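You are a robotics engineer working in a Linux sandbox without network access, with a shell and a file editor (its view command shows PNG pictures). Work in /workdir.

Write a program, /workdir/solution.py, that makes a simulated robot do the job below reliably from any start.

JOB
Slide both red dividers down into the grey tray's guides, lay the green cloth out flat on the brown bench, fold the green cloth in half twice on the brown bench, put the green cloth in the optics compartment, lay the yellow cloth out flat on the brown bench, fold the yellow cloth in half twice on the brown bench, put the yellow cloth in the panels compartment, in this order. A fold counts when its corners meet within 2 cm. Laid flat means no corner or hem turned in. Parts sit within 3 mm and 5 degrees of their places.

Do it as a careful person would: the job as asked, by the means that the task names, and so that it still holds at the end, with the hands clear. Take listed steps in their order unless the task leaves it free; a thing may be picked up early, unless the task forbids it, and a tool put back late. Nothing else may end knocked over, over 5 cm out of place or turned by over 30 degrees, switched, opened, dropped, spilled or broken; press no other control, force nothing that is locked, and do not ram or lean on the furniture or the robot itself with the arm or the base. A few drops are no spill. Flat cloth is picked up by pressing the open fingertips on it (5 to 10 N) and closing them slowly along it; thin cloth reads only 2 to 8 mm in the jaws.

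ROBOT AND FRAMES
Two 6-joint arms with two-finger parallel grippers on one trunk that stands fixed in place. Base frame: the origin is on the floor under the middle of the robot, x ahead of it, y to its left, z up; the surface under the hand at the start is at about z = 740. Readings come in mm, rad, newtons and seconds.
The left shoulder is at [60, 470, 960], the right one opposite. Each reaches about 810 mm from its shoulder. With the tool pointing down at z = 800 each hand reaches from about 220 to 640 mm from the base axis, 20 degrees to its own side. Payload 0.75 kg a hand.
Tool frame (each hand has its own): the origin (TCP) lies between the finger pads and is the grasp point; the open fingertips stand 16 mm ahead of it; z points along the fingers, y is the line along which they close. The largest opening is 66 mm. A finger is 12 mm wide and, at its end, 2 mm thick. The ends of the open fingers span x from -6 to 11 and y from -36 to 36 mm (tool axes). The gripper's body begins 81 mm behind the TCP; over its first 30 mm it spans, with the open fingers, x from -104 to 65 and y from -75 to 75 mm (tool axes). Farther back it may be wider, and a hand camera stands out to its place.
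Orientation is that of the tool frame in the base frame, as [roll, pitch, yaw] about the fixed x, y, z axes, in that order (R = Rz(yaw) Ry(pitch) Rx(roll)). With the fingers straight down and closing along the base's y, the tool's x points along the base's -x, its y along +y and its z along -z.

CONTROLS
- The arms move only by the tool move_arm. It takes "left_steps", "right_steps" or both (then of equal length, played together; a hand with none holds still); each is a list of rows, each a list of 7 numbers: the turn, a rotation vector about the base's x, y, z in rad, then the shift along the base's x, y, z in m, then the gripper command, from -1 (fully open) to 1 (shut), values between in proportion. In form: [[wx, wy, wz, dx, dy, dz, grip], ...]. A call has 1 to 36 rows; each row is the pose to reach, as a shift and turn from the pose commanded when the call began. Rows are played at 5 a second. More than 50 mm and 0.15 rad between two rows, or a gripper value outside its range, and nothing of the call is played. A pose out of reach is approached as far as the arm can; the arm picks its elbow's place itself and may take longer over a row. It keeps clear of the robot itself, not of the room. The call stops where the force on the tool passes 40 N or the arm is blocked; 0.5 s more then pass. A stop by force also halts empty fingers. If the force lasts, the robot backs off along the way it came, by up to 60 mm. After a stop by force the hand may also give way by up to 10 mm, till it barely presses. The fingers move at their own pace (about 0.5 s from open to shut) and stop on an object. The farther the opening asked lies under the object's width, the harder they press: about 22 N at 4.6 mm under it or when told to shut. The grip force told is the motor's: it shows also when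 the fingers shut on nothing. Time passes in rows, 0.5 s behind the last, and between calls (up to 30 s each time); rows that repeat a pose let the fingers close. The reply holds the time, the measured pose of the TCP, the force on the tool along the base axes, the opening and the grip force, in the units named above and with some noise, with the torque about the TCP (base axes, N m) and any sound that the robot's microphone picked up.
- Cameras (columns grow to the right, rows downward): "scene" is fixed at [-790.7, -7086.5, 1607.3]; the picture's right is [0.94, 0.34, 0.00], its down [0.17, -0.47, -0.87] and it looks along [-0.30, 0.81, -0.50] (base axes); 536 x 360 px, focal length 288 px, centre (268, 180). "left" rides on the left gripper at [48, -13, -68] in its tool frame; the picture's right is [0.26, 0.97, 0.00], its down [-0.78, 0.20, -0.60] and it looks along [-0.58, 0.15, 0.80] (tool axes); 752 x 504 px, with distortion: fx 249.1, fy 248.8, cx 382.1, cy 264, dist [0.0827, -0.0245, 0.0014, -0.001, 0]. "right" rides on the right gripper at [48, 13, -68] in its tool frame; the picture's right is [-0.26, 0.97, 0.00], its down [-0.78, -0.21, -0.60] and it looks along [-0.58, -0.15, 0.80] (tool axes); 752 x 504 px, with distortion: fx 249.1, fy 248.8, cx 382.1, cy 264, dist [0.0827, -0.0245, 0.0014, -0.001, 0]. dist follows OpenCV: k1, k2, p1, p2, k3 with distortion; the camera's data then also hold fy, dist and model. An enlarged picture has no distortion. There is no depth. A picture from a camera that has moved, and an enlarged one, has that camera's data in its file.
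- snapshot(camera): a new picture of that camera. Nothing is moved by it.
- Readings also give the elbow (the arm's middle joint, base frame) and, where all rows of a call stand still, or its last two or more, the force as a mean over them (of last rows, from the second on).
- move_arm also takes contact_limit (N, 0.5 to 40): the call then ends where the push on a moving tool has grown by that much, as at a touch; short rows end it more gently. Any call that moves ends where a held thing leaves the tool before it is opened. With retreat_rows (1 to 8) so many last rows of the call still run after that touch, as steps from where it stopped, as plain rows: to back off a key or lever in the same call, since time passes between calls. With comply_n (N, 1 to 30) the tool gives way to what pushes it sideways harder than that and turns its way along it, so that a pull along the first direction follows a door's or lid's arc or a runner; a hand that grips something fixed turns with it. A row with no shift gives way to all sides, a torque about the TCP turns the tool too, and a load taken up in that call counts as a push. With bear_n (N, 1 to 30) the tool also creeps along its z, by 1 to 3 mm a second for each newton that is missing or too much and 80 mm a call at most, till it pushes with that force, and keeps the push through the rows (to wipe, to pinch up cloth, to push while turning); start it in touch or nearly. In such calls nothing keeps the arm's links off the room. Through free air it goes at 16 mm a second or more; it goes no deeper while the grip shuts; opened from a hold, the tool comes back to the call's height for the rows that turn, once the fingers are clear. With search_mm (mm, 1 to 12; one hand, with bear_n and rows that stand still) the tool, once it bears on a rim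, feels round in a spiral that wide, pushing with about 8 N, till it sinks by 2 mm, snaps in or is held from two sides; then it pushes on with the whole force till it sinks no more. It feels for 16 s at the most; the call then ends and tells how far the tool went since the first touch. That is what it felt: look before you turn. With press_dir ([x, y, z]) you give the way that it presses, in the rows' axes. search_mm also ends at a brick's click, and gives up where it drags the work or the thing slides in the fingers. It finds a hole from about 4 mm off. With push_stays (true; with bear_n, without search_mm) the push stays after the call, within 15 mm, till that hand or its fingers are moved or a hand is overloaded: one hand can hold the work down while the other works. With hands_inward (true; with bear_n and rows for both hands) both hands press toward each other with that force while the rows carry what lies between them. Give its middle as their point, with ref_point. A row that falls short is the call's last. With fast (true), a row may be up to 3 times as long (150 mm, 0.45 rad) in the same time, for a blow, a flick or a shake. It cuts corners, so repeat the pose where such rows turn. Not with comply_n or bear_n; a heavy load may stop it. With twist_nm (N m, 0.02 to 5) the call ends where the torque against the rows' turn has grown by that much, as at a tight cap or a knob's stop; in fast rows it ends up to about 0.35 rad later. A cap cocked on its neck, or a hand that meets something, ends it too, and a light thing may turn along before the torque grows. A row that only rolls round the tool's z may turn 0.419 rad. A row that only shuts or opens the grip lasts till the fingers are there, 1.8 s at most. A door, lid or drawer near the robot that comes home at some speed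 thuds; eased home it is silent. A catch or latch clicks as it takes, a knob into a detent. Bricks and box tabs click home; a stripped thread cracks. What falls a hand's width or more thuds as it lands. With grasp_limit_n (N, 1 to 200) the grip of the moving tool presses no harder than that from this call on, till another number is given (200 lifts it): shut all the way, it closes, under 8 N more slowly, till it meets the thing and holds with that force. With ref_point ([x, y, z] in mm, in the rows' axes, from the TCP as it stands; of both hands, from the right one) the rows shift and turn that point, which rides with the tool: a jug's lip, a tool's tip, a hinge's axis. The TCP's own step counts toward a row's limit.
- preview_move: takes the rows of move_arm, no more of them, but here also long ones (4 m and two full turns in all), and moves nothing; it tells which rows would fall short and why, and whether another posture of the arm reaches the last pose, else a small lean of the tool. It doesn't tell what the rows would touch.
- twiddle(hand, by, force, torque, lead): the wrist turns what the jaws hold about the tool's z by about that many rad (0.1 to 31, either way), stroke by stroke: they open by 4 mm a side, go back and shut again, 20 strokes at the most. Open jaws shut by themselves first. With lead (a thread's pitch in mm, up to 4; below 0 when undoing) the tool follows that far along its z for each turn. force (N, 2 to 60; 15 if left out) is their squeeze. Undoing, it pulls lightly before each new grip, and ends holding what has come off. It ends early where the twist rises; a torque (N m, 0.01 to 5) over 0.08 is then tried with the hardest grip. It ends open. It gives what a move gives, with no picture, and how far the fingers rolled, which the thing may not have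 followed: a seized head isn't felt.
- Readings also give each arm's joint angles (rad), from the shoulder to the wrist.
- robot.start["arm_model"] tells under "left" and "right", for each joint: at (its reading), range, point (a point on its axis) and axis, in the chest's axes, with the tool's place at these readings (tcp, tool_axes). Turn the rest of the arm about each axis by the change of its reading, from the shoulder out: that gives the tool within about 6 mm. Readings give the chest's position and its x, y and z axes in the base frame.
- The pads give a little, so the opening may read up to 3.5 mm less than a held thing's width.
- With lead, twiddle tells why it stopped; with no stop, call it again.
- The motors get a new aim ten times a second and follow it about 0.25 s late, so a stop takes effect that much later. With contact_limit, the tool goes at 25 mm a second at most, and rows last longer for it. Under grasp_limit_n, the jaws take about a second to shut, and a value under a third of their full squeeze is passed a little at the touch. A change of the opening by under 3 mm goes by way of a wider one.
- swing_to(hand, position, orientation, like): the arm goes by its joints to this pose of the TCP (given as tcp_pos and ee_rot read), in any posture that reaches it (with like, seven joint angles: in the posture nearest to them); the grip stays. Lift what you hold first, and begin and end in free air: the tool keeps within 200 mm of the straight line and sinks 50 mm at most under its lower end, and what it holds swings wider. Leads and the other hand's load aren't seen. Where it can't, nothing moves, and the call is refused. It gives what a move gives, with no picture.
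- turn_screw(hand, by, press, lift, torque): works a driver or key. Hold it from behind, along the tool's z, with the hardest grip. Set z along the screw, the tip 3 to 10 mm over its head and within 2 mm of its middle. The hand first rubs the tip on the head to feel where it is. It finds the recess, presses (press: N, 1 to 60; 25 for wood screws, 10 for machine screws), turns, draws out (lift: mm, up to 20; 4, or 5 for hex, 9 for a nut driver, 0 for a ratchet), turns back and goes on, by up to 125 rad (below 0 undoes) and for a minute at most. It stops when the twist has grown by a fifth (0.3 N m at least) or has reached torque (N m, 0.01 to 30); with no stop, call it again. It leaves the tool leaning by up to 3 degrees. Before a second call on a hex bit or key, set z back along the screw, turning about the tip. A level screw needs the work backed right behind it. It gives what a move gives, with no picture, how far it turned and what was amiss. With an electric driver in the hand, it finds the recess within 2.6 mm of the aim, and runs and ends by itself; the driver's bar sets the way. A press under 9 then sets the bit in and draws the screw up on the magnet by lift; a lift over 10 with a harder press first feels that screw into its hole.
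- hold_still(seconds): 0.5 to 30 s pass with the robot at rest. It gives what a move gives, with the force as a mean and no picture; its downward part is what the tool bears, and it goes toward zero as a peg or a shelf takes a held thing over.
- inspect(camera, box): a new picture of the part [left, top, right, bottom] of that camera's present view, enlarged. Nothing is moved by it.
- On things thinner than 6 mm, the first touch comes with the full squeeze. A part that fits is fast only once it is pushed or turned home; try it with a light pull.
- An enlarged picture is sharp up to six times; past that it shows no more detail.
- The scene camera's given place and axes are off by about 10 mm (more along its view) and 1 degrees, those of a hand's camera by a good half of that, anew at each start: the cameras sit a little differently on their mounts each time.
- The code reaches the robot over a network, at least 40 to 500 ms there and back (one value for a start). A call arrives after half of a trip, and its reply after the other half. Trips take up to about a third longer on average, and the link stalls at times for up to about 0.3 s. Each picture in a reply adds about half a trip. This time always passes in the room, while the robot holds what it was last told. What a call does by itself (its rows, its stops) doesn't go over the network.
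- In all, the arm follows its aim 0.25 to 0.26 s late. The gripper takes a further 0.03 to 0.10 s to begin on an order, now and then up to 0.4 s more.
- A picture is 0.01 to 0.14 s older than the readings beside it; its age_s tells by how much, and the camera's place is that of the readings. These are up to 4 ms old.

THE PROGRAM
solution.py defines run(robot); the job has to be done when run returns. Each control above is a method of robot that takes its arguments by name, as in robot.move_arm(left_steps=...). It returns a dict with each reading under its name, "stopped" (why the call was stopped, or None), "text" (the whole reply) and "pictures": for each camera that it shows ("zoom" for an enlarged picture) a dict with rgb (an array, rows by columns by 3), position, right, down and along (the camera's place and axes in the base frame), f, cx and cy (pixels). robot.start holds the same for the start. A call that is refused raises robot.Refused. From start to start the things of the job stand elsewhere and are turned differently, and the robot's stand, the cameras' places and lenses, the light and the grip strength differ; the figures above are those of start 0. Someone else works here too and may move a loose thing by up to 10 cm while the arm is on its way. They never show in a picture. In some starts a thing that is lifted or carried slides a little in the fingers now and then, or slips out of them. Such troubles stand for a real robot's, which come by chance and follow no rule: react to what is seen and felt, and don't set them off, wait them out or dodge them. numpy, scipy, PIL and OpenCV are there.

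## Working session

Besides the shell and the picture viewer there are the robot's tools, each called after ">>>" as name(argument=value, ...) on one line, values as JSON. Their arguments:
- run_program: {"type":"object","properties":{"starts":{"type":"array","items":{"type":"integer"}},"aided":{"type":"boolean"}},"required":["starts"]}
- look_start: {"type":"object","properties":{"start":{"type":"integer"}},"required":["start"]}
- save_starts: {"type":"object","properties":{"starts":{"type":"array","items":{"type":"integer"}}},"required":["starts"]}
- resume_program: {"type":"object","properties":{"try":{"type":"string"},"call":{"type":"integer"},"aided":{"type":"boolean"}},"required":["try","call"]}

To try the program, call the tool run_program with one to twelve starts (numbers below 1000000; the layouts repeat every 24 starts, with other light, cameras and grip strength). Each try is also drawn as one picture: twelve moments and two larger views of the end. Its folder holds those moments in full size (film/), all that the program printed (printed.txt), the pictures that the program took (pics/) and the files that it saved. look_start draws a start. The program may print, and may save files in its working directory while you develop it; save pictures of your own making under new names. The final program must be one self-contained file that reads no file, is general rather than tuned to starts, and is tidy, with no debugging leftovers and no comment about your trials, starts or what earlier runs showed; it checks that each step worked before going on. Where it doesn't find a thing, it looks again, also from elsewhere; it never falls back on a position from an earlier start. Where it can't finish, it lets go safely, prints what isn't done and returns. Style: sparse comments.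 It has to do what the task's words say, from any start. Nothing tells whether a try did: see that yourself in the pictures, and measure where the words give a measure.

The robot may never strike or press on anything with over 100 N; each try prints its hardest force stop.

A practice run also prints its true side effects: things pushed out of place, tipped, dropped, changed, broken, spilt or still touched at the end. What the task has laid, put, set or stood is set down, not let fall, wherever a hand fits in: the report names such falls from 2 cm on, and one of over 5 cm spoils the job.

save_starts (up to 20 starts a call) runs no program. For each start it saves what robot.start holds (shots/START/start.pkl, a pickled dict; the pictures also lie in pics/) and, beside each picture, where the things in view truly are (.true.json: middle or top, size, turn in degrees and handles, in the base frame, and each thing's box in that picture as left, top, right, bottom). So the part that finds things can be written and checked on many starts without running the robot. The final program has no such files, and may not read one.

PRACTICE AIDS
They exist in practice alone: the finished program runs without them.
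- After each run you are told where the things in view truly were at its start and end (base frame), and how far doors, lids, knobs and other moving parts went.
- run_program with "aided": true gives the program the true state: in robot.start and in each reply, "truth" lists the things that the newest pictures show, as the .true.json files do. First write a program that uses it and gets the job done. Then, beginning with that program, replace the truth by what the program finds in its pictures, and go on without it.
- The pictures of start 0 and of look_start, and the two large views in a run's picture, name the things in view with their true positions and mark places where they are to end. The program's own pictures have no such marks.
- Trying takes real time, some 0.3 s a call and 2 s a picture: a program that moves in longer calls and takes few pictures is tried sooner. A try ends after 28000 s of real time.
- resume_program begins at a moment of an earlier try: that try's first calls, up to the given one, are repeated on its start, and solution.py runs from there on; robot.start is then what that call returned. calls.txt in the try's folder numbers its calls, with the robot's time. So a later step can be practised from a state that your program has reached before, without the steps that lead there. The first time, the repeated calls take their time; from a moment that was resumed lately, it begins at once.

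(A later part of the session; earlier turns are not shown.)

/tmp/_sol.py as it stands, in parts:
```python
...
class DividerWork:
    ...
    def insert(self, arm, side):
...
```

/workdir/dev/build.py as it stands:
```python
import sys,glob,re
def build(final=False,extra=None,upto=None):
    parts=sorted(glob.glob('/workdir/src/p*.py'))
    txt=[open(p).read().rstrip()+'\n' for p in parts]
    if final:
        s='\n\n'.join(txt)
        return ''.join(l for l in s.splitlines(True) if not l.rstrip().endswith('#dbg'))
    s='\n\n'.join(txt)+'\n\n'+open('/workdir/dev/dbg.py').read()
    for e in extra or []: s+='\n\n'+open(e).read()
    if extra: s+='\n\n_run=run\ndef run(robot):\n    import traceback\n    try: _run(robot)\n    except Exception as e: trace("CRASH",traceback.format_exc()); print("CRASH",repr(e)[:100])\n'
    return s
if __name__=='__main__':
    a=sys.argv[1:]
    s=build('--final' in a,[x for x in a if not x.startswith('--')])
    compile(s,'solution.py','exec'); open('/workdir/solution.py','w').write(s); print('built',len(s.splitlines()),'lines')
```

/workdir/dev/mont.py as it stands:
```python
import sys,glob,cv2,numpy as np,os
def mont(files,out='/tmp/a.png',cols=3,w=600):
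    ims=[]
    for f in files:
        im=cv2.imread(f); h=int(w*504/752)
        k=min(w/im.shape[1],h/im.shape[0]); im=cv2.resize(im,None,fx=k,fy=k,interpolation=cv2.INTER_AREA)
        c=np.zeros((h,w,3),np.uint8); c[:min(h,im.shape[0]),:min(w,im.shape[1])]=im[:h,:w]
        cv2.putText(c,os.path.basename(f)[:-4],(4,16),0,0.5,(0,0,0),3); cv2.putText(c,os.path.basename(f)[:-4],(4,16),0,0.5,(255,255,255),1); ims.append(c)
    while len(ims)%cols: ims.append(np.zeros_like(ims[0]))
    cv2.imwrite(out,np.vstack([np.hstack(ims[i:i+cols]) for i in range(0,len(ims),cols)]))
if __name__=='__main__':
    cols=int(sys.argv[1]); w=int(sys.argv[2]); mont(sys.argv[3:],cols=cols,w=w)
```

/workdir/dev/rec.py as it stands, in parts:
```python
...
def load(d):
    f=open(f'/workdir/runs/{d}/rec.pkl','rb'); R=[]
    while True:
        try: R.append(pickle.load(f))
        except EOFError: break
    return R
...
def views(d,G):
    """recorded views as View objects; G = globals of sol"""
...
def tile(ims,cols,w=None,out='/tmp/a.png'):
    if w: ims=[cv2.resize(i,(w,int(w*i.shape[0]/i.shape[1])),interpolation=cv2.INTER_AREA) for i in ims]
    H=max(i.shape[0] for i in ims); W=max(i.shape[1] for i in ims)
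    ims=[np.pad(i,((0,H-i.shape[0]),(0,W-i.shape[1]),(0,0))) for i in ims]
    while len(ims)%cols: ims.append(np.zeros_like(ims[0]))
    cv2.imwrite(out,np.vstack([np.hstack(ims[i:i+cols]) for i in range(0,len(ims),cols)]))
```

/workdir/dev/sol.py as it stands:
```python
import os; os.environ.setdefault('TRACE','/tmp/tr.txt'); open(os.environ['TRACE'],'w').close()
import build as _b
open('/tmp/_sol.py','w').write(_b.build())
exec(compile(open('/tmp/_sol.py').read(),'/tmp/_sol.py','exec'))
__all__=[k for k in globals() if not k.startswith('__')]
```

>>> run_program(starts=[0,1,2,3,4,5], aided=true)

```text
start 0: the program ran to its end; ended at 299 s after 150 calls; force stops 0; side effects: none; picture: runs/018_start0/film.png
truly, at the start (base frame, mm): divider middle [439.0, 32.0, 762.0], turned -54.0 degrees; divider middle [332.0, -16.0, 762.0], turned 86.0 degrees; green cloth middle [424.0, 390.0, 760.0], its own corners [[414.0, 370.0, 741.0], [377.0, 331.0, 744.0], [416.0, 279.0, 756.0], [491.0, 452.0, 741.0]], 30% lying open; brown bench top [635.0, 50.0, 740.0], turned -90.0 degrees; yellow cloth middle [626.0, 289.0, 758.0], its own corners [[574.0, 374.0, 743.0], [599.0, 297.0, 741.0], [616.0, 204.0, 741.0], [611.0, 346.0, 760.0]], 22% lying open; panels compartment top [639.0, -260.0, 744.0], turned -90.0 degrees; cloth tray middle [527.0, -260.0, 757.0], turned -90.0 degrees
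truly, at the end (base frame, mm): divider middle [506.0, -260.0, 766.0], turned -90.0 degrees; divider middle [548.0, -259.0, 766.0], turned 90.0 degrees; green cloth middle [454.0, 29.0, 741.0], its own corners [[543.0, -90.0, 741.0], [499.0, 170.0, 741.0], [305.0, 137.0, 746.0], [357.0, -117.0, 751.0]], 86% lying open; brown bench top [635.0, 50.0, 740.0], turned -90.0 degrees; optics compartment top [415.0, -260.0, 744.0], turned -90.0 degrees; yellow cloth middle [626.0, 289.0, 758.0], its own corners [[574.0, 374.0, 743.0], [599.0, 297.0, 741.0], [616.0, 204.0, 741.0], [611.0, 346.0, 760.0]], 22% lying open; panels compartment top [639.0, -260.0, 744.0], turned -90.0 degrees; cloth tray middle [527.0, -260.0, 757.0], turned -90.0 degrees
CRASH Failure("the green cloth's hem is out of reach")

start 1: the program ran to its end; ended at 528 s after 223 calls; force stops 2, the hardest at 40 N; side effects: none; picture: runs/018_start1/film.png
truly, at the start (base frame, mm): divider middle [394.0, -157.0, 762.0], turned 166.0 degrees; divider middle [550.0, -75.0, 762.0], turned -170.0 degrees; green cloth middle [341.0, 162.0, 758.0], its own corners [[331.0, 151.0, 740.0], [301.0, 97.0, 749.0], [329.0, 117.0, 776.0], [384.0, 235.0, 741.0]], 27% lying open; brown bench top [585.0, -100.0, 740.0], turned -90.0 degrees; optics compartment top [365.0, -410.0, 744.0], turned -90.0 degrees; yellow cloth middle [532.0, 215.0, 762.0], its own corners [[502.0, 321.0, 741.0], [490.0, 219.0, 741.0], [473.0, 172.0, 741.0], [595.0, 140.0, 743.0]], 23% lying open; panels compartment top [589.0, -410.0, 744.0], turned -90.0 degrees
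truly, at the end (base frame, mm): divider middle [496.0, -411.0, 766.0], turned 90.0 degrees; divider middle [454.0, -411.0, 766.0], turned 90.0 degrees; green cloth middle [404.0, 48.0, 743.0], its own corners [[286.0, -89.0, 752.0], [287.0, 146.0, 762.0], [494.0, 186.0, 741.0], [490.0, -54.0, 750.0]], 87% lying open; brown bench top [585.0, -100.0, 740.0], turned -90.0 degrees; yellow cloth middle [694.0, 311.0, 757.0], its own corners [[654.0, 320.0, 740.0], [716.0, 342.0, 747.0], [717.0, 333.0, 741.0], [677.0, 244.0, 741.0]], 24% lying open
CRASH TypeError("'NoneType' object is not subscriptable")

start 2: the program ran to its end; ended at 256 s after 120 calls; force stops 0; side effects: none; picture: runs/018_start2/film.png
truly, at the start (base frame, mm): divider middle [332.0, 27.0, 762.0], turned -128.0 degrees; divider middle [565.0, 40.0, 762.0], turned 172.0 degrees; green cloth middle [329.0, 439.0, 757.0], its own corners [[324.0, 431.0, 740.0], [302.0, 369.0, 769.0], [338.0, 326.0, 742.0], [394.0, 522.0, 742.0]], 29% lying open; brown bench top [585.0, 100.0, 740.0], turned -90.0 degrees; optics compartment top [365.0, -210.0, 744.0], turned -90.0 degrees; yellow cloth middle [524.0, 314.0, 759.0], its own corners [[449.0, 371.0, 745.0], [516.0, 328.0, 740.0], [550.0, 214.0, 741.0], [478.0, 325.0, 759.0]], 24% lying open; panels compartment top [589.0, -210.0, 744.0], turned -90.0 degrees
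truly, at the end (base frame, mm): divider middle [498.0, -209.0, 766.0], turned -90.0 degrees; divider middle [455.0, -210.0, 766.0], turned 90.0 degrees; green cloth middle [385.0, 67.0, 742.0], its own corners [[526.0, -54.0, 741.0], [271.0, -72.0, 741.0], [248.0, 180.0, 754.0], [489.0, 207.0, 741.0]], 93% lying open; brown bench top [585.0, 100.0, 740.0], turned -90.0 degrees; optics compartment top [364.0, -210.0, 744.0], turned -90.0 degrees; yellow cloth middle [665.0, 336.0, 763.0], its own corners [[616.0, 396.0, 757.0], [673.0, 416.0, 751.0], [666.0, 332.0, 740.0], [611.0, 324.0, 744.0]], 21% lying open; panels compartment top [588.0, -210.0, 744.0], turned -90.0 degrees; cloth tray middle [476.0, -210.0, 757.0], turned -90.0 degrees
CRASH TypeError("'NoneType' object is not subscriptable")

start 3: the program ran to its end; ended at 441 s after 209 calls; force stops 0; side effects: none; picture: runs/018_start3/film.png
truly, at the start (base frame, mm): divider middle [328.0, -45.0, 762.0], turned 97.0 degrees; divider middle [509.0, -60.0, 762.0], turned -122.0 degrees; green cloth middle [331.0, 352.0, 758.0], its own corners [[328.0, 333.0, 740.0], [302.0, 270.0, 762.0], [346.0, 247.0, 746.0], [390.0, 421.0, 741.0]], 29% lying open; brown bench top [585.0, 0.0, 740.0], turned -90.0 degrees; optics compartment top [365.0, -310.0, 744.0], turned -90.0 degrees; yellow cloth middle [601.0, 262.0, 758.0], its own corners [[512.0, 333.0, 741.0], [565.0, 268.0, 741.0], [595.0, 176.0, 741.0], [687.0, 203.0, 745.0]], 23% lying open; panels compartment top [589.0, -310.0, 744.0], turned -90.0 degrees; cloth tray middle [477.0, -310.0, 757.0], turned -90.0 degrees
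truly, at the end (base frame, mm): divider middle [497.0, -310.0, 766.0], turned 90.0 degrees; divider middle [456.0, -309.0, 766.0], turned -90.0 degrees; green cloth middle [439.0, 38.0, 742.0], its own corners [[551.0, 173.0, 756.0], [306.0, 156.0, 744.0], [319.0, -102.0, 744.0], [567.0, -75.0, 741.0]], 91% lying open; brown bench top [585.0, 0.0, 740.0], turned -90.0 degrees; optics compartment top [364.0, -310.0, 744.0], turned -90.0 degrees; yellow cloth middle [646.0, 383.0, 755.0], its own corners [[639.0, 290.0, 762.0], [625.0, 380.0, 746.0], [627.0, 340.0, 741.0], [697.0, 371.0, 761.0]], 24% lying open; panels compartment top [588.0, -310.0, 744.0], turned -90.0 degrees; cloth tray middle [476.0, -310.0, 757.0], turned -90.0 degrees
CRASH TypeError("'NoneType' object is not subscriptable")

start 4: the program ran to its end; ended at 548 s after 227 calls; force stops 2, the hardest at 40 N; side effects: none; picture: runs/018_start4/film.png
truly, at the start (base frame, mm): divider middle [348.0, -4.0, 762.0], turned 78.0 degrees; divider middle [535.0, -49.0, 762.0], turned 160.0 degrees; green cloth middle [342.0, 351.0, 758.0], its own corners [[341.0, 342.0, 740.0], [301.0, 293.0, 761.0], [333.0, 328.0, 807.0], [436.0, 407.0, 741.0]], 26% lying open; brown bench top [585.0, 0.0, 740.0], turned -90.0 degrees; optics compartment top [365.0, -310.0, 744.0], turned -90.0 degrees; yellow cloth middle [586.0, 267.0, 756.0], its own corners [[526.0, 355.0, 746.0], [574.0, 286.0, 740.0], [597.0, 140.0, 741.0], [635.0, 279.0, 750.0]], 22% lying open; panels compartment top [589.0, -310.0, 744.0], turned -90.0 degrees; cloth tray middle [477.0, -310.0, 757.0], turned -90.0 degrees
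truly, at the end (base frame, mm): divider middle [499.0, -309.0, 766.0], turned 90.0 degrees; divider middle [457.0, -309.0, 766.0], turned 90.0 degrees; green cloth middle [306.0, -19.0, 746.0], its own corners [[272.0, -191.0, 756.0], [382.0, 20.0, 758.0], [292.0, 115.0, 741.0], [362.0, -66.0, 741.0]], 46% lying open; brown bench top [585.0, 0.0, 740.0], turned -90.0 degrees; optics compartment top [365.0, -310.0, 744.0], turned -90.0 degrees; yellow cloth middle [611.0, 339.0, 756.0], its own corners [[629.0, 382.0, 742.0], [591.0, 311.0, 740.0], [666.0, 329.0, 769.0], [664.0, 296.0, 748.0]], 27% lying open; cloth tray middle [477.0, -310.0, 757.0], turned -90.0 degrees
CRASH Failure("the green cloth doesn't lie flat")

start 5: the program ran to its end; ended at 338 s after 151 calls; force stops 0; side effects: optics cloth on the floor; picture: runs/018_start5/film.png
truly, at the start (base frame, mm): divider middle [350.0, -11.0, 762.0], turned 100.0 degrees; divider middle [544.0, 9.0, 762.0], turned -57.0 degrees; green cloth middle [362.0, 260.0, 754.0], its own corners [[398.0, 247.0, 741.0], [339.0, 186.0, 745.0], [367.0, 155.0, 776.0], [389.0, 316.0, 741.0]], 25% lying open; brown bench top [635.0, -50.0, 740.0], turned -90.0 degrees; optics compartment top [415.0, -360.0, 744.0], turned -90.0 degrees; yellow cloth middle [605.0, 224.0, 762.0], its own corners [[532.0, 294.0, 741.0], [577.0, 220.0, 741.0], [592.0, 141.0, 741.0], [662.0, 143.0, 745.0]], 21% lying open; cloth tray middle [527.0, -360.0, 757.0], turned -90.0 degrees
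truly, at the end (base frame, mm): divider middle [546.0, -360.0, 766.0], turned 90.0 degrees; divider middle [504.0, -360.0, 766.0], turned -90.0 degrees; green cloth middle [297.0, -95.0, 14.0], its own corners [[298.0, 66.0, 4.0], [166.0, -43.0, 47.0], [253.0, -251.0, 8.0], [281.0, -101.0, 1.0]], 57% lying open; brown bench top [635.0, -50.0, 740.0], turned -90.0 degrees
CRASH Failure("the green cloth isn't in sight")
```

```bash
cd /workdir; cat > dev/cl.sh <<'E'
#!/bin/bash
# cloth part of a run's log
awk '/look (green|yellow)/{f=1} f' /workdir/runs/$1/out.txt | sed -e 's/np.float64(\([^)]*\))/\1/g' -e 's/array(//g' -e 's/ r[0-9]*\]/]/' -e 's/, /,/g' -e 's/  */ /g' | cut -c1-${2:-210}
E
chmod +x dev/cl.sh; dev/cl.sh 018_start0 | head -90
```

```text
[104s c66] look yellow area 0.205 sure 1.00 sides [102. 182. 90. 155.] gaps [43. 8.5 17.6 27.2] [[681,365],[581,389],[594,207],[685,210]]
[104s c66] truth [[572,375,3],[597,298,1],[614,205,1],[609,347,20]] 0.22 55.0
[107s c69] look green area 0.290 sure 1.00 sides [126. 161. 116. 166.] gaps [14.4 22.9 7.6 20.3] [[517,449],[400,498],[368,340],[472,289]]
[107s c69] truth [[412,371,1],[375,332,4],[414,280,16],[489,453,1]] 0.3 54.0
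[119s c71] pinch [('left',2.2,[-0.26,-0.05,13. ]),58.0,0.0)]
[127s c74] hang 278.2
[140s c80] look green area 0.447 sure 1.00 sides [216. 241. 177. 127.] gaps [20.2 2.3 0.8 6.9] [[535,65],[436,256],[342,34],[494,-56]]
[140s c80] truth [[467,-21,1],[403,27,1],[426,257,1],[340,33,4]] 0.43 36.0
[140s c80] pair 1.27 238.21 True [[439.0,241.0],[359.0,38.0]]
[148s c82] pinch [('left',0.0,[ 0.21,-1.34,14.77]),-111.0,0.0),('right',1.5,[-1.43, 0.54,11.63]),69.0,0.3)]
[148s c82] FAIL the left hand doesn't hold the cloth
[157s c89] look green area 0.442 sure 1.00 sides [248. 232. 184. 89.] gaps [ 3.7 5.2 13.7 6.7] [[526,25],[433,256],[337,45],[490,-56]]
[157s c89] truth [[467,-21,1],[403,28,1],[429,252,1],[347,29,1]] 0.42 39.0
[157s c89] pair 1.02 239.25 False [[432.0,236.0],[362.0,37.0]]
[166s c91] pinch [('left',1.5,[-2.22,-0.97,14.68]),-94.0,0.0),('right',1.9,[-1.22, 0.23,10.41]),46.0,0.3)]
[166s c92] pinched l[430,236,15]w1.5 r[361,37,10]w1.9 [[467,-21,1],[404,29,1],[431,248,19],[352,28,8]] 0.4 41.0
[171s c93] lifted 1 [-19.26 -74.05 65.32] 211.0 1.5 1.9
[175s c97] stretch [214. 224. 234. 238.] 236.74 1.5 1.9
[181s c99] laid l[320,143,4]w1.5 r[321,-100,5]w1.9 [[555,-124,7],[549,133,12],[317,152,12],[316,-111,5]] 0.87 21.0
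[187s c104] look green area 0.980 sure 1.00 sides [257. 245. 253. 267.] gaps [8.1 3.6 0.3 4.2] [[559,140],[303,137],[304,-108],[557,-127]]
[187s c104] truth [[554,-124,8],[549,133,12],[304,147,10],[299,-105,2]] 0.93 16.0
[187s c104] VARIANT A {'inside': 11,'aside': 11,'opening': 36,'slant': 0.785,'height': 4,'lean': 0,'turn': 0}
[198s c106] pinch [('left',1.9,[-2. ,-1.98,10.78]),-166.0,0.3),('right',1.5,[ 0.34, 0.91,10.88]),-16.0,0.45)]
[198s c107] pinched l[547,128,11]w1.9 r[546,-115,11]w1.5 [[561,-119,8],[550,129,22],[313,155,5],[305,-111,1]] 0.89 25.0
[201s c108] lifted 1 [ -0.24 -165.57 -15.25] 242.99 1.9 1.5
[207s c110] laid l[325,143,3]w1.5 r[323,-101,10]w1.5 [[335,-102,1],[330,146,13],[529,142,1],[505,-123,3]] 0.83 26.0
[215s c115] look green area 0.903 sure 0.86 sides [232. 263. 219. 264.] gaps [2.8 1.6 4.4 0.8] [[522,153],[289,164],[281,-98],[499,-110]]
[215s c115] truth [[314,-88,32],[317,154,22],[521,154,1],[501,-111,3]] 0.85 32.0
[215s c115] VARIANT B {'inside': 8,'aside': 8,'opening': 26,'slant': 0.785,'height': 12,'lean': 0,'turn': 0}
[226s c117] pinch [('left',1.9,[-1.46,-2.56,12.53]),40.0,0.0),('right',1.5,[ 0.11, 1.59,12.78]),-65.0,0.15)]
[226s c118] pinched l[512,143,12]w1.9 r[492,-100,13]w1.5 [[327,-88,36],[330,148,22],[522,151,19],[495,-108,12]] 0.76 36.0
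[230s c119] lifted 1 [ -4.66 44.77 -60.31] 243.29 1.9 1.5
[236s c121] laid l[320,141,11]w1.9 r[321,-101,14]w1.1 [[496,-92,1],[459,169,1],[330,151,13],[324,-108,14]] 0.77 22.0
[243s c126] look green area 0.863 sure 0.94 sides [216. 245. 227. 269.] gaps [4.3 3.4 0.4 7.6] [[494,174],[281,136],[310,-108],[536,-91]]
[243s c126] truth [[496,-91,1],[459,169,1],[268,144,5],[307,-104,12]] 0.83 13.0
[243s c126] VARIANT C {'inside': 14,'aside': 10,'opening': 22,'slant': 0,'height': 4,'lean': 0.4,'turn': 0}
[257s c128] pinch [('left',0.0,[ 0.31, 0.47,11.62]),-81.0,0.0),('right',0.0,[-0.05,-0.81,10.99]),84.0,0.45)]
[257s c128] FAIL the left hand doesn't hold the cloth
[264s c134] look green area 0.900 sure 0.98 sides [225. 258. 227. 266.] gaps [3.1 2.3 2.8 5.7] [[505,175],[282,139],[324,-116],[549,-88]]
[264s c134] truth [[511,-90,1],[471,170,1],[278,142,7],[322,-114,11]] 0.86 11.0
[264s c134] VARIANT D {'inside': 6,'aside': 10,'opening': 28,'slant': 0,'height': 12,'lean': 0.4,'turn': 0}
[275s c136] pinch [('left',0.0,[-0.73, 2.26,10.11]),-80.0,0.0),('right',0.0,[-2.1 , 1.51,12.23]),70.0,0.45)]
[275s c136] FAIL the left hand doesn't hold the cloth
[283s c142] look green area 0.898 sure 1.00 sides [224. 260. 224. 268.] gaps [2.3 0.3 3. 7.1] [[519,177],[298,140],[341,-116],[563,-87]]
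[283s c142] truth [[526,-90,1],[487,172,1],[293,142,6],[339,-114,11]] 0.86 11.0
[283s c142] VARIANT E {'inside': 6,'aside': 6,'opening': 28,'slant': -0.785,'height': 4,'lean': 0,'turn': 0}
[291s c144] pinch [('left',0.0,[ 0.74,-2.98,13.56]),-36.0,0.0),('right',0.0,[-2.15, 0.19, 8.79]),54.0,0.45)]
[291s c144] FAIL the left hand doesn't hold the cloth
[299s c150] look green area 0.898 sure 1.00 sides [227. 259. 223. 269.] gaps [5.3 0.6 2.6 6. ] [[531,178],[308,137],[357,-117],[578,-86]]
[299s c150] truth [[541,-89,1],[497,171,1],[303,138,6],[355,-116,11]] 0.86 11.0
[299s c150] FOLD A
[299s c150] CRASH Traceback (most recent call last):
 File "solution.py",line 1887,in run
 try: _run(robot)
 ~~~~^^^^^^^
 File "solution.py",line 1876,in run
 g.first_fold(quadrangle(sheet.outline)); sheet=g.look(190)
 ~~~~~~~~~~~~^^^^^^^^^^^^^^^^^^^^^^^^^^^
 File "solution.py",line 1743,in first_fold
 self.fold({self.cell.left: self.hem_spot(far_left,along,way),self.cell.right: self.hem_spot(far_right,-along,way)},
 ~~~~~~~~~^^^^^^^^^^^^^^^^^^^^^^^^^^^^^^^^^^^^^^^^^^^^^^^^^^^^^^^^^^^^^^^^^^^^^^^^^^^^^^^^^^^^^^^^^^^^^^^^^^^^^^^^^^^^^^^
 corners.mean(0),way)
 ^^^^^^^^^^^^^^^^^^^^^
 File "solution.py",line 1724,in fold
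 raise Failure(f"the {self.colour} cloth's hem is out of reach")
<run_path>.Failure: the green cloth's hem is out of reach
```

```bash
cd /workdir; python3 dev/mont.py 8 240 runs/018_start0/d_*sheet.jpg runs/018_start2/d_*sheet.jpg runs/018_start3/d_*sheet.jpg runs/018_start5/d_*sheet.jpg
```

```text
(no output)
```

View /tmp/a.png

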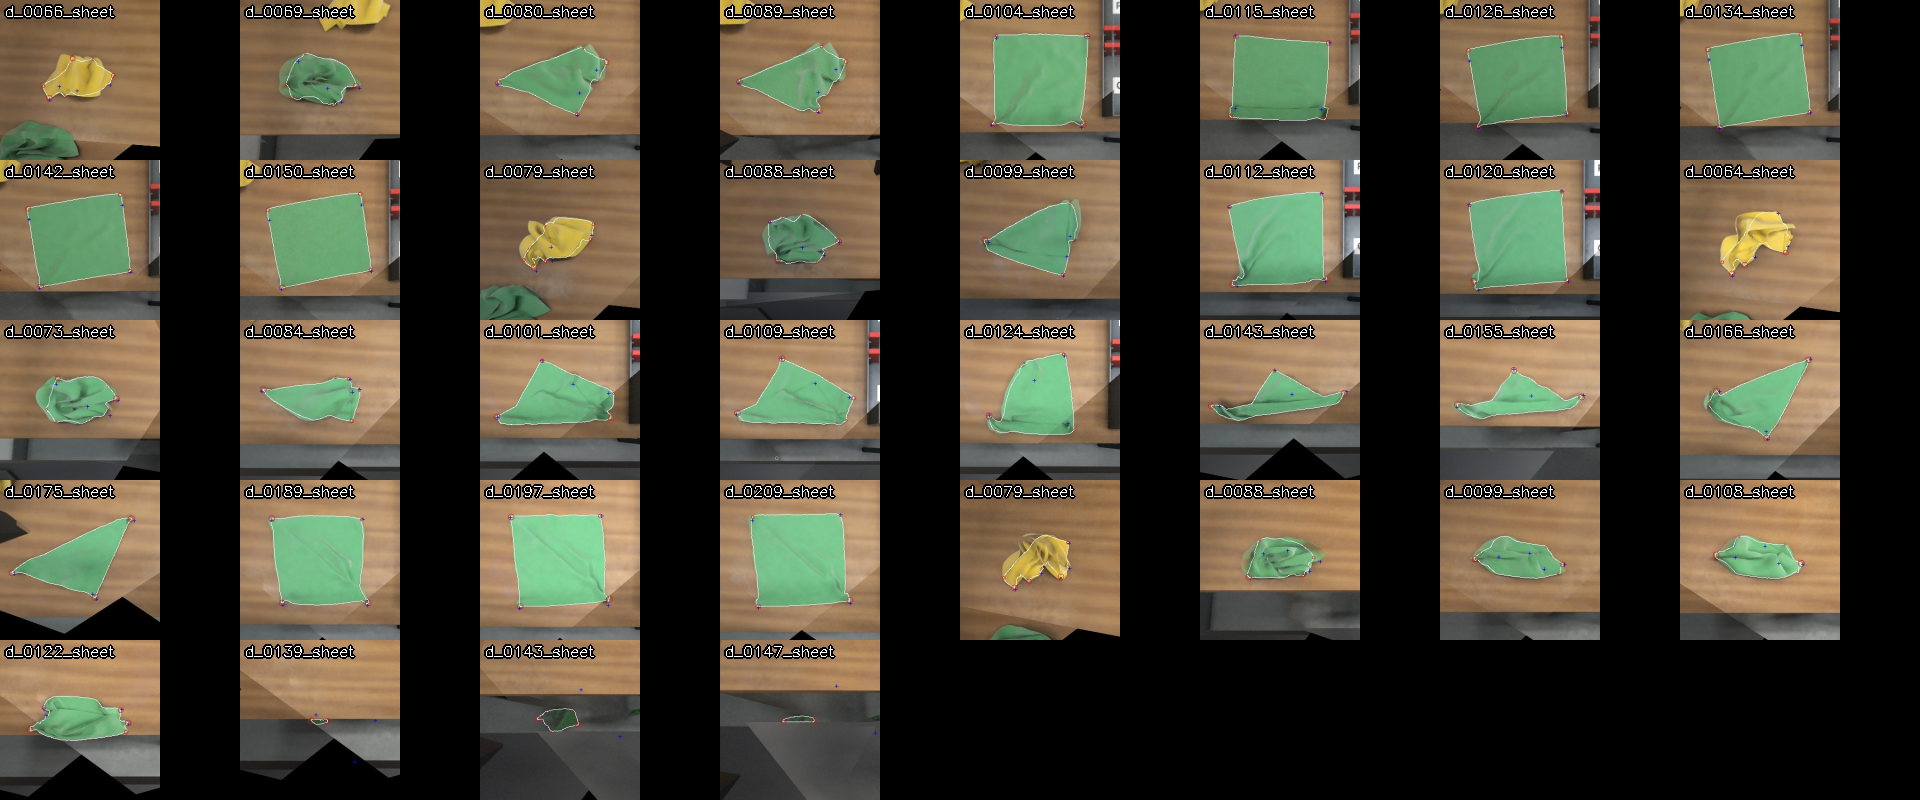

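```bash
cd /workdir; for s in 2 3; do echo == $s; dev/cl.sh 018_start$s 170 | grep -v -E "File|\^|~~|try:|self\.|corners.mean|raise|g\.lay|look yellow" | sed -e 's/ sure [0-9.]*//' -e 's/ gaps.*//' ; done
```

```text
== 2
[136s c79] truth [[460,370,5],[527,327,0],[561,213,1],[489,324,19]] 0.24 55.0
[136s c79] park [635.99 368.72] 237.92
[150s c81] pinch [('left',1.7,[ 0.47, 1.22,15.15]),33.0,0.0)]
[170s c88] look green area 0.293 sides [117. 206. 147. 154.]
[170s c88] truth [[335,430,0],[313,368,29],[349,325,2],[405,521,2]] 0.29 46.0
[184s c90] pinch [('left',1.7,[ 2.35,-1.18,16.59]),-101.0,0.0)]
[191s c93] hang 284.34
[205s c99] look green area 0.483 sides [196. 257. 222. 134.]
[205s c99] truth [[423,75,0],[312,94,1],[407,305,34],[366,84,3]] 0.46 41.0
[205s c99] pair 0.66 240.43 False [[406.0,301.0],[328.0,102.0]]
[214s c101] pinch [('left',1.9,[ 0.66,-3.17,15.88]),-116.0,0.0),('right',1.9,[-0.97,-1.56, 9.55]),44.0,0.45)]
[214s c102] pinched l[406,300,15]w1.9 r[327,101,10]w1.9 [[422,69,4],[314,86,4],[402,297,45],[361,83,10]] 0.38 45.0
[218s c103] lifted 1 [-21.64 -94.55 65.45] 214.22 1.9 1.9
[221s c105] stretch [211. 216.] 213.22 1.9 1.9
[226s c107] laid l[292,167,3]w1.9 r[294,-49,6]w1.9 [[526,-56,1],[287,-68,5],[290,168,32],[488,205,1]] 0.79 33.0
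[234s c112] look green area 0.915 sides [235. 223. 258. 269.]
[234s c112] truth [[526,-56,1],[277,-66,1],[266,183,18],[488,205,1]] 0.86 30.0
[234s c112] VARIANT C {'inside': 14,'aside': 10,'opening': 22,'slant': 0,'height': 4,'lean': 0,'turn': 0}
[247s c114] pinch [('left',0.0,[-0.46, 0.36,12.96]),-82.0,0.0),('right',0.0,[-2.82,-0.73, 9.65]),83.0,0.6)]
[247s c114] FAIL the left hand doesn't hold the cloth
[256s c120] look green area 0.970 sides [244. 244. 259. 263.]
[256s c120] truth [[537,-55,1],[282,-73,1],[259,179,14],[500,206,1]] 0.93 22.0
[256s c120] VARIANT D {'inside': 6,'aside': 10,'opening': 28,'slant': 0,'height': 12,'lean': 0,'turn': 0}
[256s c120] CRASH Traceback (most recent call last):
TypeError: 'NoneType' object is not subscriptable

== 3
[102s c64] truth [[509,330,1],[562,265,1],[592,173,1],[684,200,5]] 0.23 53.0
[102s c64] park [621.58 341.84] 209.63
[112s c66] pinch [('left',1.6,[-3.55,-1.3 ,10.47]),17.0,0.0)]
[131s c73] look green area 0.289 sides [125. 175. 115. 166.]
[131s c73] truth [[325,330,0],[299,267,22],[343,244,6],[387,418,1]] 0.29 53.0
[140s c75] pinch [('left',1.8,[ 0.54,-0.38,14.73]),-108.0,0.0)]
[147s c78] hang 308.8
[160s c84] look green area 0.326 sides [ 81. 195. 129. 274.]
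[160s c84] truth [[389,30,1],[417,58,4],[385,306,8],[382,52,8]] 0.33 43.0
[160s c84] pair 0.52 263.16 False [[382.0,288.0],[313.0,60.0]]
[169s c86] pinch [('left',2.2,[-0.25, 0.08,14.91]),-117.0,0.0),('right',2.0,[ 2.57,-3.2 , 8. ]),30.0,0.3)]
[169s c87] pinched l[379,288,15]w2.2 r[316,57,8]w2.0 [[367,17,1],[418,62,1],[385,300,27],[389,57,14]] 0.32 49.0
[174s c88] lifted 1 [ -15.41 -101.57 44.73] 239.03 2.0 2.0
[181s c94] stretch [244. 257. 272. 285. 295. 303.] 302.82 2.0 2.0
[186s c96] laid l[292,173,8]w2.0 r[294,-137,7]w2.0 [[355,-156,2],[379,-52,17],[292,182,25],[451,23,4]] 0.48 28.0
[195s c101] look green area 0.548 sides [284. 363. 88. 125.]
[195s c101] truth [[360,-161,1],[386,-60,12],[292,153,7],[452,26,3]] 0.53 26.0
[195s c101] pair 0.85 251.73 False [[298.0,-155.0],[438.0,21.0]]
[209s c103] STOP stopped in row 15 (right hand): the held thing left the tool; the commanded pose is now the measured one
[209s c103] pinch [('left',0.0,[-0.64, 3.28,13.04]),4.0,0.3),('right',0.0,[ 0.11, 0.8 ,14.31]),59.0,0.0)]
[209s c103] FAIL the left hand doesn't hold the cloth
[217s c109] look green area 0.542 sides [208. 272. 93. 224.]
[217s c109] truth [[351,-166,2],[390,-71,3],[303,150,7],[461,24,3]] 0.54 23.0
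[217s c109] pair 0.82 198.27 False [[446.0,17.0],[303.0,134.0]]
[226s c111] pinch [('left',2.0,[ 1.22,-1.35,14.8 ]),-104.0,0.0),('right',1.6,[ 0.02, 0.42,12.61]),38.0,0.45)]
[226s c112] pinched l[302,132,15]w2.0 r[446,18,13]w1.6 [[361,-171,2],[405,-70,3],[305,149,23],[449,19,18]] 0.52 27.0
[230s c113] lifted 1 [ 51.44 -155.11 -14.07] 184.21 2.0 1.4
[234s c117] stretch [185. 197. 212. 216.] 215.0 2.0 1.4
[240s c119] laid l[292,128,7]w1.8 r[293,-89,3]w1.4 [[485,-88,10],[414,0,11],[307,136,15],[300,-92,6]] 0.53 25.0
[248s c124] look green area 0.572 sides [168. 219. 237. 275.]
[248s c124] truth [[480,-95,11],[411,-9,11],[314,118,2],[291,-104,12]] 0.56 26.0
[248s c124] pair 0.82 272.04 False [[471.0,-84.0],[299.0,110.0]]
[257s c126] pinch [('left',1.6,[-0.54,-1.95,14.02]),-146.0,0.0),('right',1.8,[-1.97,-2.97, 6.94]),-32.0,0.15)]
[257s c127] pinched l[297,109,14]w1.6 r[469,-87,7]w1.8 [[483,-98,18],[412,-9,10],[311,118,25],[303,-108,11]] 0.52 41.0
[262s c128] lifted 1 [ 41.33 -166.16 -73.6 ] 261.21 1.6 1.6
[270s c136] stretch [258. 275. 293. 310. 326. 338. 348. 357.] 354.71 1.6 1.6
[276s c138] laid l[294,203,6]w1.6 r[295,-163,7]w1.6 [[300,-183,13],[384,46,1],[308,208,23],[316,6,1]] 0.3 33.0
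[286s c143] look green area 0.314 sides [168. 332. 105. 382.]
[286s c143] truth [[325,-131,1],[386,72,1],[283,227,27],[318,23,1]] 0.32 27.0
[286s c143] pair 0.5 205.57 False [[370.0,69.0],[312.0,-111.0]]
[300s c145] pinch [('left',0.0,[-2.52, 2.83,10.38]),12.0,0.0),('right',1.4,[-2.12,-1.02,14.46]),123.0,0.0)]
[300s c145] FAIL the left hand doesn't hold the cloth
[312s c155] look green area 0.310 sides [229. 302. 49. 440.]
[312s c155] truth [[321,-127,12],[395,70,1],[288,230,21],[320,20,1]] 0.32 24.0
[321s c157] pinch [('left',1.4,[-0.83,-2.11,15.07]),-57.0,0.45)]
[327s c160] hang 282.61
[340s c166] look green area 0.441 sides [133. 224. 247. 221.]
[340s c166] truth [[413,235,11],[279,100,1],[504,-21,4],[300,104,3]] 0.44 29.0
[340s c166] pair 2.2 249.19 False [[298.0,104.0],[492.0,-5.0]]
[354s c168] STOP stopped in row 15 (left hand): the held thing left the tool; the commanded pose is now the measured one
[354s c168] pinch [('left',0.0,[-1.71,-0.17,12.78]),8.0,0.0),('right',1.6,[2.07,0.34,9.42]),59.0,0.45)]
[354s c168] FAIL the left hand doesn't hold the cloth
[363s c175] look green area 0.496 sides [224. 45. 233. 379.]
[363s c175] truth [[356,309,12],[286,79,1],[506,-27,14],[299,90,1]] 0.48 17.0
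[363s c175] pair 3.58 244.71 False [[304.0,87.0],[504.0,-7.0]]
[377s c177] pinch [('left',1.8,[-0.04,-1.33,15.2 ]),19.0,0.0),('right',2.0,[-4.45, 5.28,11.19]),77.0,0.6)]
[377s c178] pinched l[304,86,15]w1.8 r[500,-2,11]w2.0 [[340,308,10],[295,72,6],[496,-20,14],[297,77,1]] 0.47 21.0
[382s c179] lifted 1 [ 65.79 -47. 11.31] 214.85 1.3 2.0
[385s c182] stretch [215. 226. 229.] 227.3 1.3 2.0
[391s c184] laid l[300,134,10]w1.8 r[298,-96,7]w2.0 [[528,163,11],[292,125,0],[283,-101,16],[531,-94,1]] 0.83 19.0
[399s c189] look green area 0.902 sides [253. 223. 242. 262.]
[399s c189] truth [[528,163,10],[289,131,1],[288,-107,4],[531,-94,1]] 0.85 18.0
[399s c189] VARIANT D {'inside': 6,'aside': 10,'opening': 28,'slant': 0,'height': 12,'lean': 0.4,'turn': 0}
[407s c191] pinch [('left',0.0,[-0.91, 1.26,13.13]),-90.0,0.15),('right',0.0,[-0.12, 1.13, 7.9 ]),90.0,0.6)]
[407s c191] FAIL the left hand doesn't hold the cloth
[415s c197] look green area 0.950 sides [259. 239. 245. 258.]
[415s c197] truth [[543,167,3],[288,141,5],[295,-108,6],[547,-89,2]] 0.9 17.0
[415s c197] VARIANT E {'inside': 6,'aside': 6,'opening': 28,'slant': -0.785,'height': 4,'lean': 0.4,'turn': 0}
[429s c199] pinch [('left',1.4,[-1.67, 2.12, 9.69]),-44.0,0.15),('right',0.0,[-2.07,-1.52, 8.77]),46.0,0.3)]
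[429s c199] FAIL the right hand doesn't hold the cloth
[440s c209] look green area 0.973 sides [260. 243. 249. 261.]
[440s c209] truth [[548,170,16],[303,153,4],[316,-105,4],[564,-78,1]] 0.91 16.0
[440s c209] VARIANT A {'inside': 11,'aside': 11,'opening': 36,'slant': 0.785,'height': 12,'lean': 0,'turn': 0}
[440s c209] CRASH Traceback (most recent call last):
TypeError: 'NoneType' object is not subscriptable
```

```bash
cd /workdir; python3 dev/mont.py 10 190 runs/018_start1/d_*sheet.jpg runs/018_start4/d_*sheet.jpg; for s in 1 4 5; do echo == $s; dev/cl.sh 018_start$s 130 | grep -E "pinch \[|FAIL|STOP|stretch|pair|VARIANT|hang" | sed -e 's/\[[-0-9., ]*\],//g' ; done
```

```text
== 1
[127s c67] pinch [('left',2.1,[ 1.21,-0.99,13.83]),-97.0,0.0)]
[160s c76] pinch [('left',1.6,[-0.03,-1.68,14.28]),-114.0,0.0)]
[167s c79] hang 353.15
[182s c85] pair 0.59 279.25 False [[346.0,62.0]]
[205s c87] pinch [('left',2.3,[ 2.07,-0.54,16.8 ]),-31.0,0.0),('right',2.1,[-3.16,-0.12,10.56]),87.0,0.3)]
[218s c96] stretch [263. 276. 296. 310. 322. 332. 339.] 337.66 2.3 2.1
[232s c103] pair 0.49 251.33 False [[269.0,-128.0]]
[241s c105] pinch [('left',1.6,[-1.01, 1.01,10.3 ]),6.0,0.0),('right',0.7,[-2.55,-0.11,13.7 ]),74.0,0.0)]
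[241s c105] FAIL the right hand doesn't hold the cloth
[251s c112] pair 0.5 311.19 False [[288.0,-78.0]]
[265s c114] pinch [('left',12.2,[-0.86, 0.65,14.28]),13.0,0.0),('right',1.8,[-1.31,-0.8 ,13.3 ]),80.0,0.0)]
[275s c120] stretch [261. 277. 290. 299.] 296.43 12.0 1.8
[290s c127] pair 0.49 345.1 False [[291.0,119.0]]
[296s c129] STOP stopped in row 9 (right hand): the force on the tool passed its limit at 40 N (the readings are from after the
[296s c129] pinch [('left',12.0,[ 3.69,-6.7 , 2.14]),-93.0,0.0),('right',18.4,[-3.27, 1.33, 0.83]),75.0,0.0)]
[296s c129] FAIL the right hand doesn't hold the cloth
[306s c136] pair 1.0 327.1 False [[295.0,-117.0]]
[320s c138] pinch [('left',2.1,[-0.4 ,-0.24,14.1 ]),-7.0,0.0),('right',0.9,[ 0.12,-0.82,15.19]),48.0,0.0)]
[329s c144] stretch [271. 281. 290. 298.] 296.77 2.1 0.9
[357s c153] pinch [('left',2.1,[-2.45, 0.38,15.18]),-24.0,0.0)]
[363s c156] hang 299.48
[377s c162] pair 1.4 172.81 False [[353.0,-26.0]]
[388s c164] STOP stopped in row 10 (right hand): the force on the tool passed its limit at 40 N (the readings are from after th
[388s c164] pinch [('left',11.7,[ 4.97,-3.72, 4.39]),-14.0,0.3),('right',12.0,[ 3.26,-0.03, 3.07]),-136.0,0.3)]
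[394s c168] stretch [145. 154.] 152.59 1.8 1.8
[408s c175] pair 1.49 231.08 False [[311.0,-79.0]]
[417s c177] pinch [('left',1.8,[-3.26,-0.58, 9.5 ]),-40.0,0.3),('right',1.6,[-2.68,-1.91,11.35]),91.0,0.0)]
[433s c189] stretch [216. 232. 251. 269. 286. 304. 317. 329. 340. 346.] 345.49 1.8 1.6
[448s c196] pair 1.56 210.47 False [[282.0,187.0]]
[465s c198] pinch [('left',2.1,[-0.51,-0.19,15.36]),90.0,0.0),('right',1.6,[ 0.59, 0.46,11.11]),16.0,0.3)]
[473s c203] stretch [191. 201. 204.] 203.04 2.1 1.6
[491s c210] pair 1.85 214.39 False [[290.0,-99.0]]
[501s c212] pinch [('left',1.6,[3.33,2.5 ,8.55]),-77.0,0.3),('right',1.6,[-2.27,-1.93, 8.62]),-21.0,0.15)]
[508s c216] stretch [185. 191.] 188.23 1.6 1.4
[528s c223] VARIANT B {'inside': 8,'aside': 8,'opening': 26,'slant': 0.785,'height': 12,'lean': 0.4,'turn': 0}
== 4
[114s c66] pinch [('left',2.4,[-2.24,-2.61,10.19]),-40.0,0.45)]
[146s c75] pinch [('left',0.0,[-0.35, 0.62,12.69]),27.0,0.0)]
[146s c75] FAIL the left hand doesn't hold the cloth
[163s c82] pinch [('left',0.0,[ 3.26, 1.83,16.84]),30.0,0.0)]
[163s c82] FAIL the left hand doesn't hold the cloth
[180s c89] pinch [('left',0.0,[-0.47,-0.51,15.26]),31.0,0.0)]
[180s c89] FAIL the left hand doesn't hold the cloth
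[198s c96] pinch [('left',1.3,[-1.07, 1.16,15.5 ]),41.0,0.0)]
[205s c99] hang 311.9
[219s c105] pair 1.31 263.11 False [[473.0,39.0]]
[231s c107] pinch [('left',1.9,[ 5.55,-3.15,18.98]),-92.0,0.0),('right',2.4,[-4.31, 2.51, 9.4 ]),49.0,0.6)]
[237s c111] stretch [233. 242.] 238.68 1.9 2.4
[260s c118] pair 0.48 249.68 False [[467.0,31.0]]
[278s c120] pinch [('left',0.8,[-3.88, 0.47,14.22]),-45.0,0.0),('right',1.8,[ 2.39,-0.1 ,12.29]),44.0,0.6)]
[283s c122] FAIL the left hand doesn't hold the cloth
[305s c131] pinch [('left',0.0,[-0.44, 1.8 , 9.82]),-53.0,0.6)]
[305s c131] FAIL the left hand doesn't hold the cloth
[312s c136] pair 0.83 269.76 False [[602.0,120.0]]
[323s c138] pinch [('left',9.4,[-1.34, 0.22, 9.75]),-10.0,0.6),('right',1.9,[-0.61,-1.34, 9.85]),-85.0,0.3)]
[336s c148] stretch [252. 268. 287. 303. 320. 333. 343. 351.] 348.32 1.6 1.9
[350s c155] pair 1.62 240.95 False [[414.0,11.0]]
[357s c157] STOP stopped in row 10 (right hand): the force on the tool passed its limit at 40 N (the readings are from after th
[357s c157] pinch [('left',10.7,[ 3.39,-7.74, 2.85]),-13.0,0.15),('right',11.7,[-9.4 , 2.65, 0.96]),70.0,0.0)]
[366s c162] stretch [220. 236. 240.] 237.92 1.3 1.6
[378s c169] pair 0.41 347.81 False [[403.0,188.0]]
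[405s c171] pinch [('left',1.6,[-0.31, 1.35,16.23]),16.0,0.0),('right',1.5,[ 3.02, 3.79,15.27]),70.0,0.0)]
[414s c177] stretch [286. 301. 315. 324.] 322.22 1.6 1.5
[428s c184] pair 1.26 375.02 False [[341.0,169.0]]
[434s c186] STOP stopped in row 10 (right hand): the force on the tool passed its limit at 40 N (the readings are from after th
[434s c186] pinch [('left',10.8,[ 3.21,-5.39, 1.46]),-60.0,0.0),('right',10.8,[-6.28, 0.66, 1.19]),86.0,0.0)]
[439s c188] FAIL the left hand doesn't hold the cloth
[466s c197] pinch [('right',1.6,[ 1.48,-4.09,12.66]),6.0,0.15)]
[472s c200] hang 281.92
[499s c208] pinch [('left',2.7,[-3.03,-0.4 ,11.26]),-80.0,0.3)]
[506s c211] hang 277.73
[519s c217] pair 0.47 246.75 False [[432.0,15.0]]
[532s c219] pinch [('left',1.8,[-3.65,-1.02,12.7 ]),-79.0,0.0),('right',1.9,[ 1.45,-1.65, 9.21]),37.0,0.3)]
[539s c223] stretch [229. 237.] 233.1 1.8 1.9
== 5
[166s c81] pinch [('left',1.6,[ 2.85,-2.83,15.48]),20.0,0.0)]
[200s c90] pinch [('left',2.0,[-1.1 , 1.29,15.17]),-50.0,0.0)]
[207s c93] hang 233.33
[222s c99] pair 0.82 249.02 False [[443.0,185.0]]
[229s c101] STOP stopped in row 8 (left hand): the held thing left the tool; the commanded pose is now the measured one
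[229s c101] pinch [('left',27.2,[-0.64, 2.08, 0.32]),-87.0,0.0),('right',24.4,[3.84,4.99,1.61]),112.0,0.15)]
[229s c101] FAIL the left hand doesn't hold the cloth
[241s c108] pair 0.87 241.95 False [[427.0,-29.0]]
[254s c110] pinch [('left',1.8,[-2.97,-0.04,11.31]),-100.0,0.0),('right',2.2,[-1.08,-0.09,11.1 ]),-69.0,0.15)]
[262s c115] stretch [211. 222. 230.] 229.09 1.8 2.2
[277s c122] pair 0.59 240.25 False [[319.0,-103.0]]
[287s c124] pinch [('left',10.4,[-3.78,-0.27,11.83]),-87.0,0.0),('right',2.0,[-0.8 ,-1.05,13.32]),122.0,0.0)]
[300s c132] stretch [214. 226. 243. 256. 266. 273.] 271.51 10.4 2.2
[316s c139] FAIL the green cloth is out of reach
[322s c143] FAIL the green cloth is out of reach
[329s c147] FAIL the green cloth is out of reach
```

View /tmp/a.png

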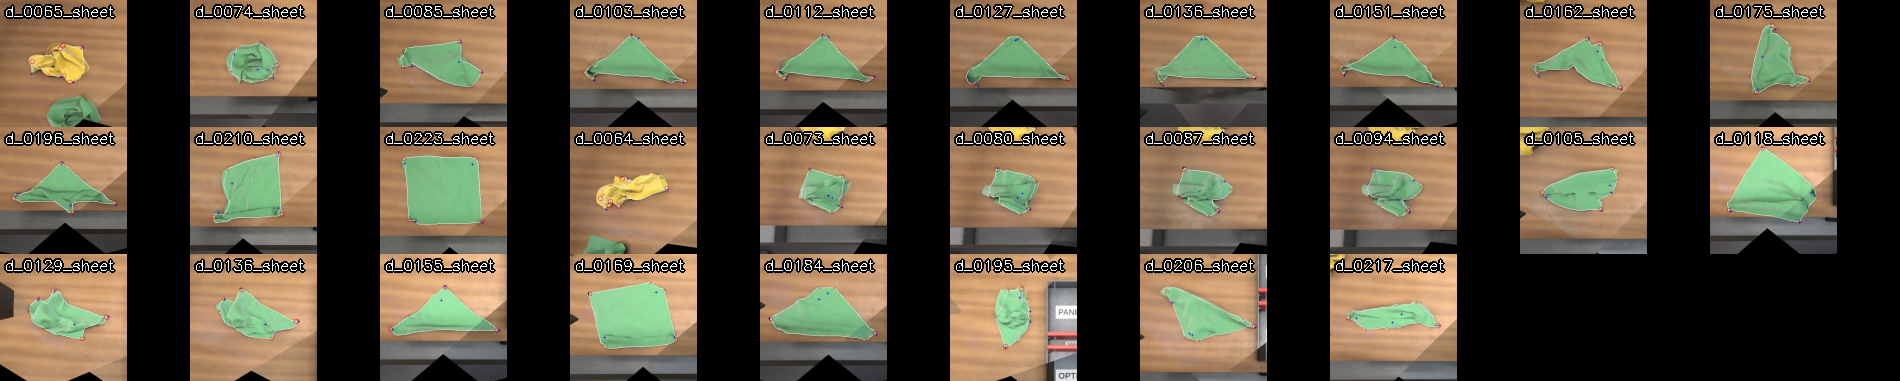

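```bash
cd /workdir; python3 - <<'E'
import sys; sys.path.insert(0,'dev')
from sol import *
import rec,sol
for d in ('018_start1','018_start4','018_start5'):
    for r in rec.load(d):
        if r[0]=='reply' and r[1]['stopped']:
            x=r[1]; print(d,x['time_s'],x['stopped'][:330],'|',x['left_wrist_force'],x['right_wrist_force'],x['left_grasp_force'],x['right_grasp_force'])
V={v.id:v for v in rec.views('018_start0',vars(sol))}
ims=[V[i].rgb[...,::-1] for i in (68,114,92,110)]
rec.tile(ims,2)
E
sed -n 98,106p runs/018_start0/calls.txt | cut -c1-150
```

```text
018_start1 296.2 stopped in row 9 (right hand): the force on the tool passed its limit at 40 N (the readings are from after the stop); the commanded pose is now the measured one | [-0.5, -0.3, 2.7] [0.5, 0.3, -0.4] 0.1 0.1
018_start1 387.5 stopped in row 10 (right hand): the force on the tool passed its limit at 40 N (the readings are from after the stop); the commanded pose is now the measured one | [-1.3, 1.3, 1.8] [1.1, 1.6, -0.4] 0.1 1.2
018_start4 356.9 stopped in row 10 (right hand): the force on the tool passed its limit at 40 N (the readings are from after the stop); the commanded pose is now the measured one | [-1.8, 1.4, 3.1] [0.0, 1.1, 0.4] 0.7 0.1
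018_start4 434.4 stopped in row 10 (right hand): the force on the tool passed its limit at 40 N (the readings are from after the stop); the commanded pose is now the measured one | [-0.7, -0.3, 4.0] [-0.6, -0.4, 1.1] 1.6 0.8
018_start5 229.2 stopped in row 8 (left hand): the held thing left the tool; the commanded pose is now the measured one | [-0.5, -0.1, 0.1] [0.3, 0.4, 2.8] 0.4 0.2
98 180.8 s move_arm
99 180.8 s snapshot
100 182.5 s move_arm
101 184.3 s move_arm
102 186.9 s move_arm
103 187.0 s inspect
104 187.1 s inspect
105 192.5 s move_arm
106 197.5 s move_arm
```

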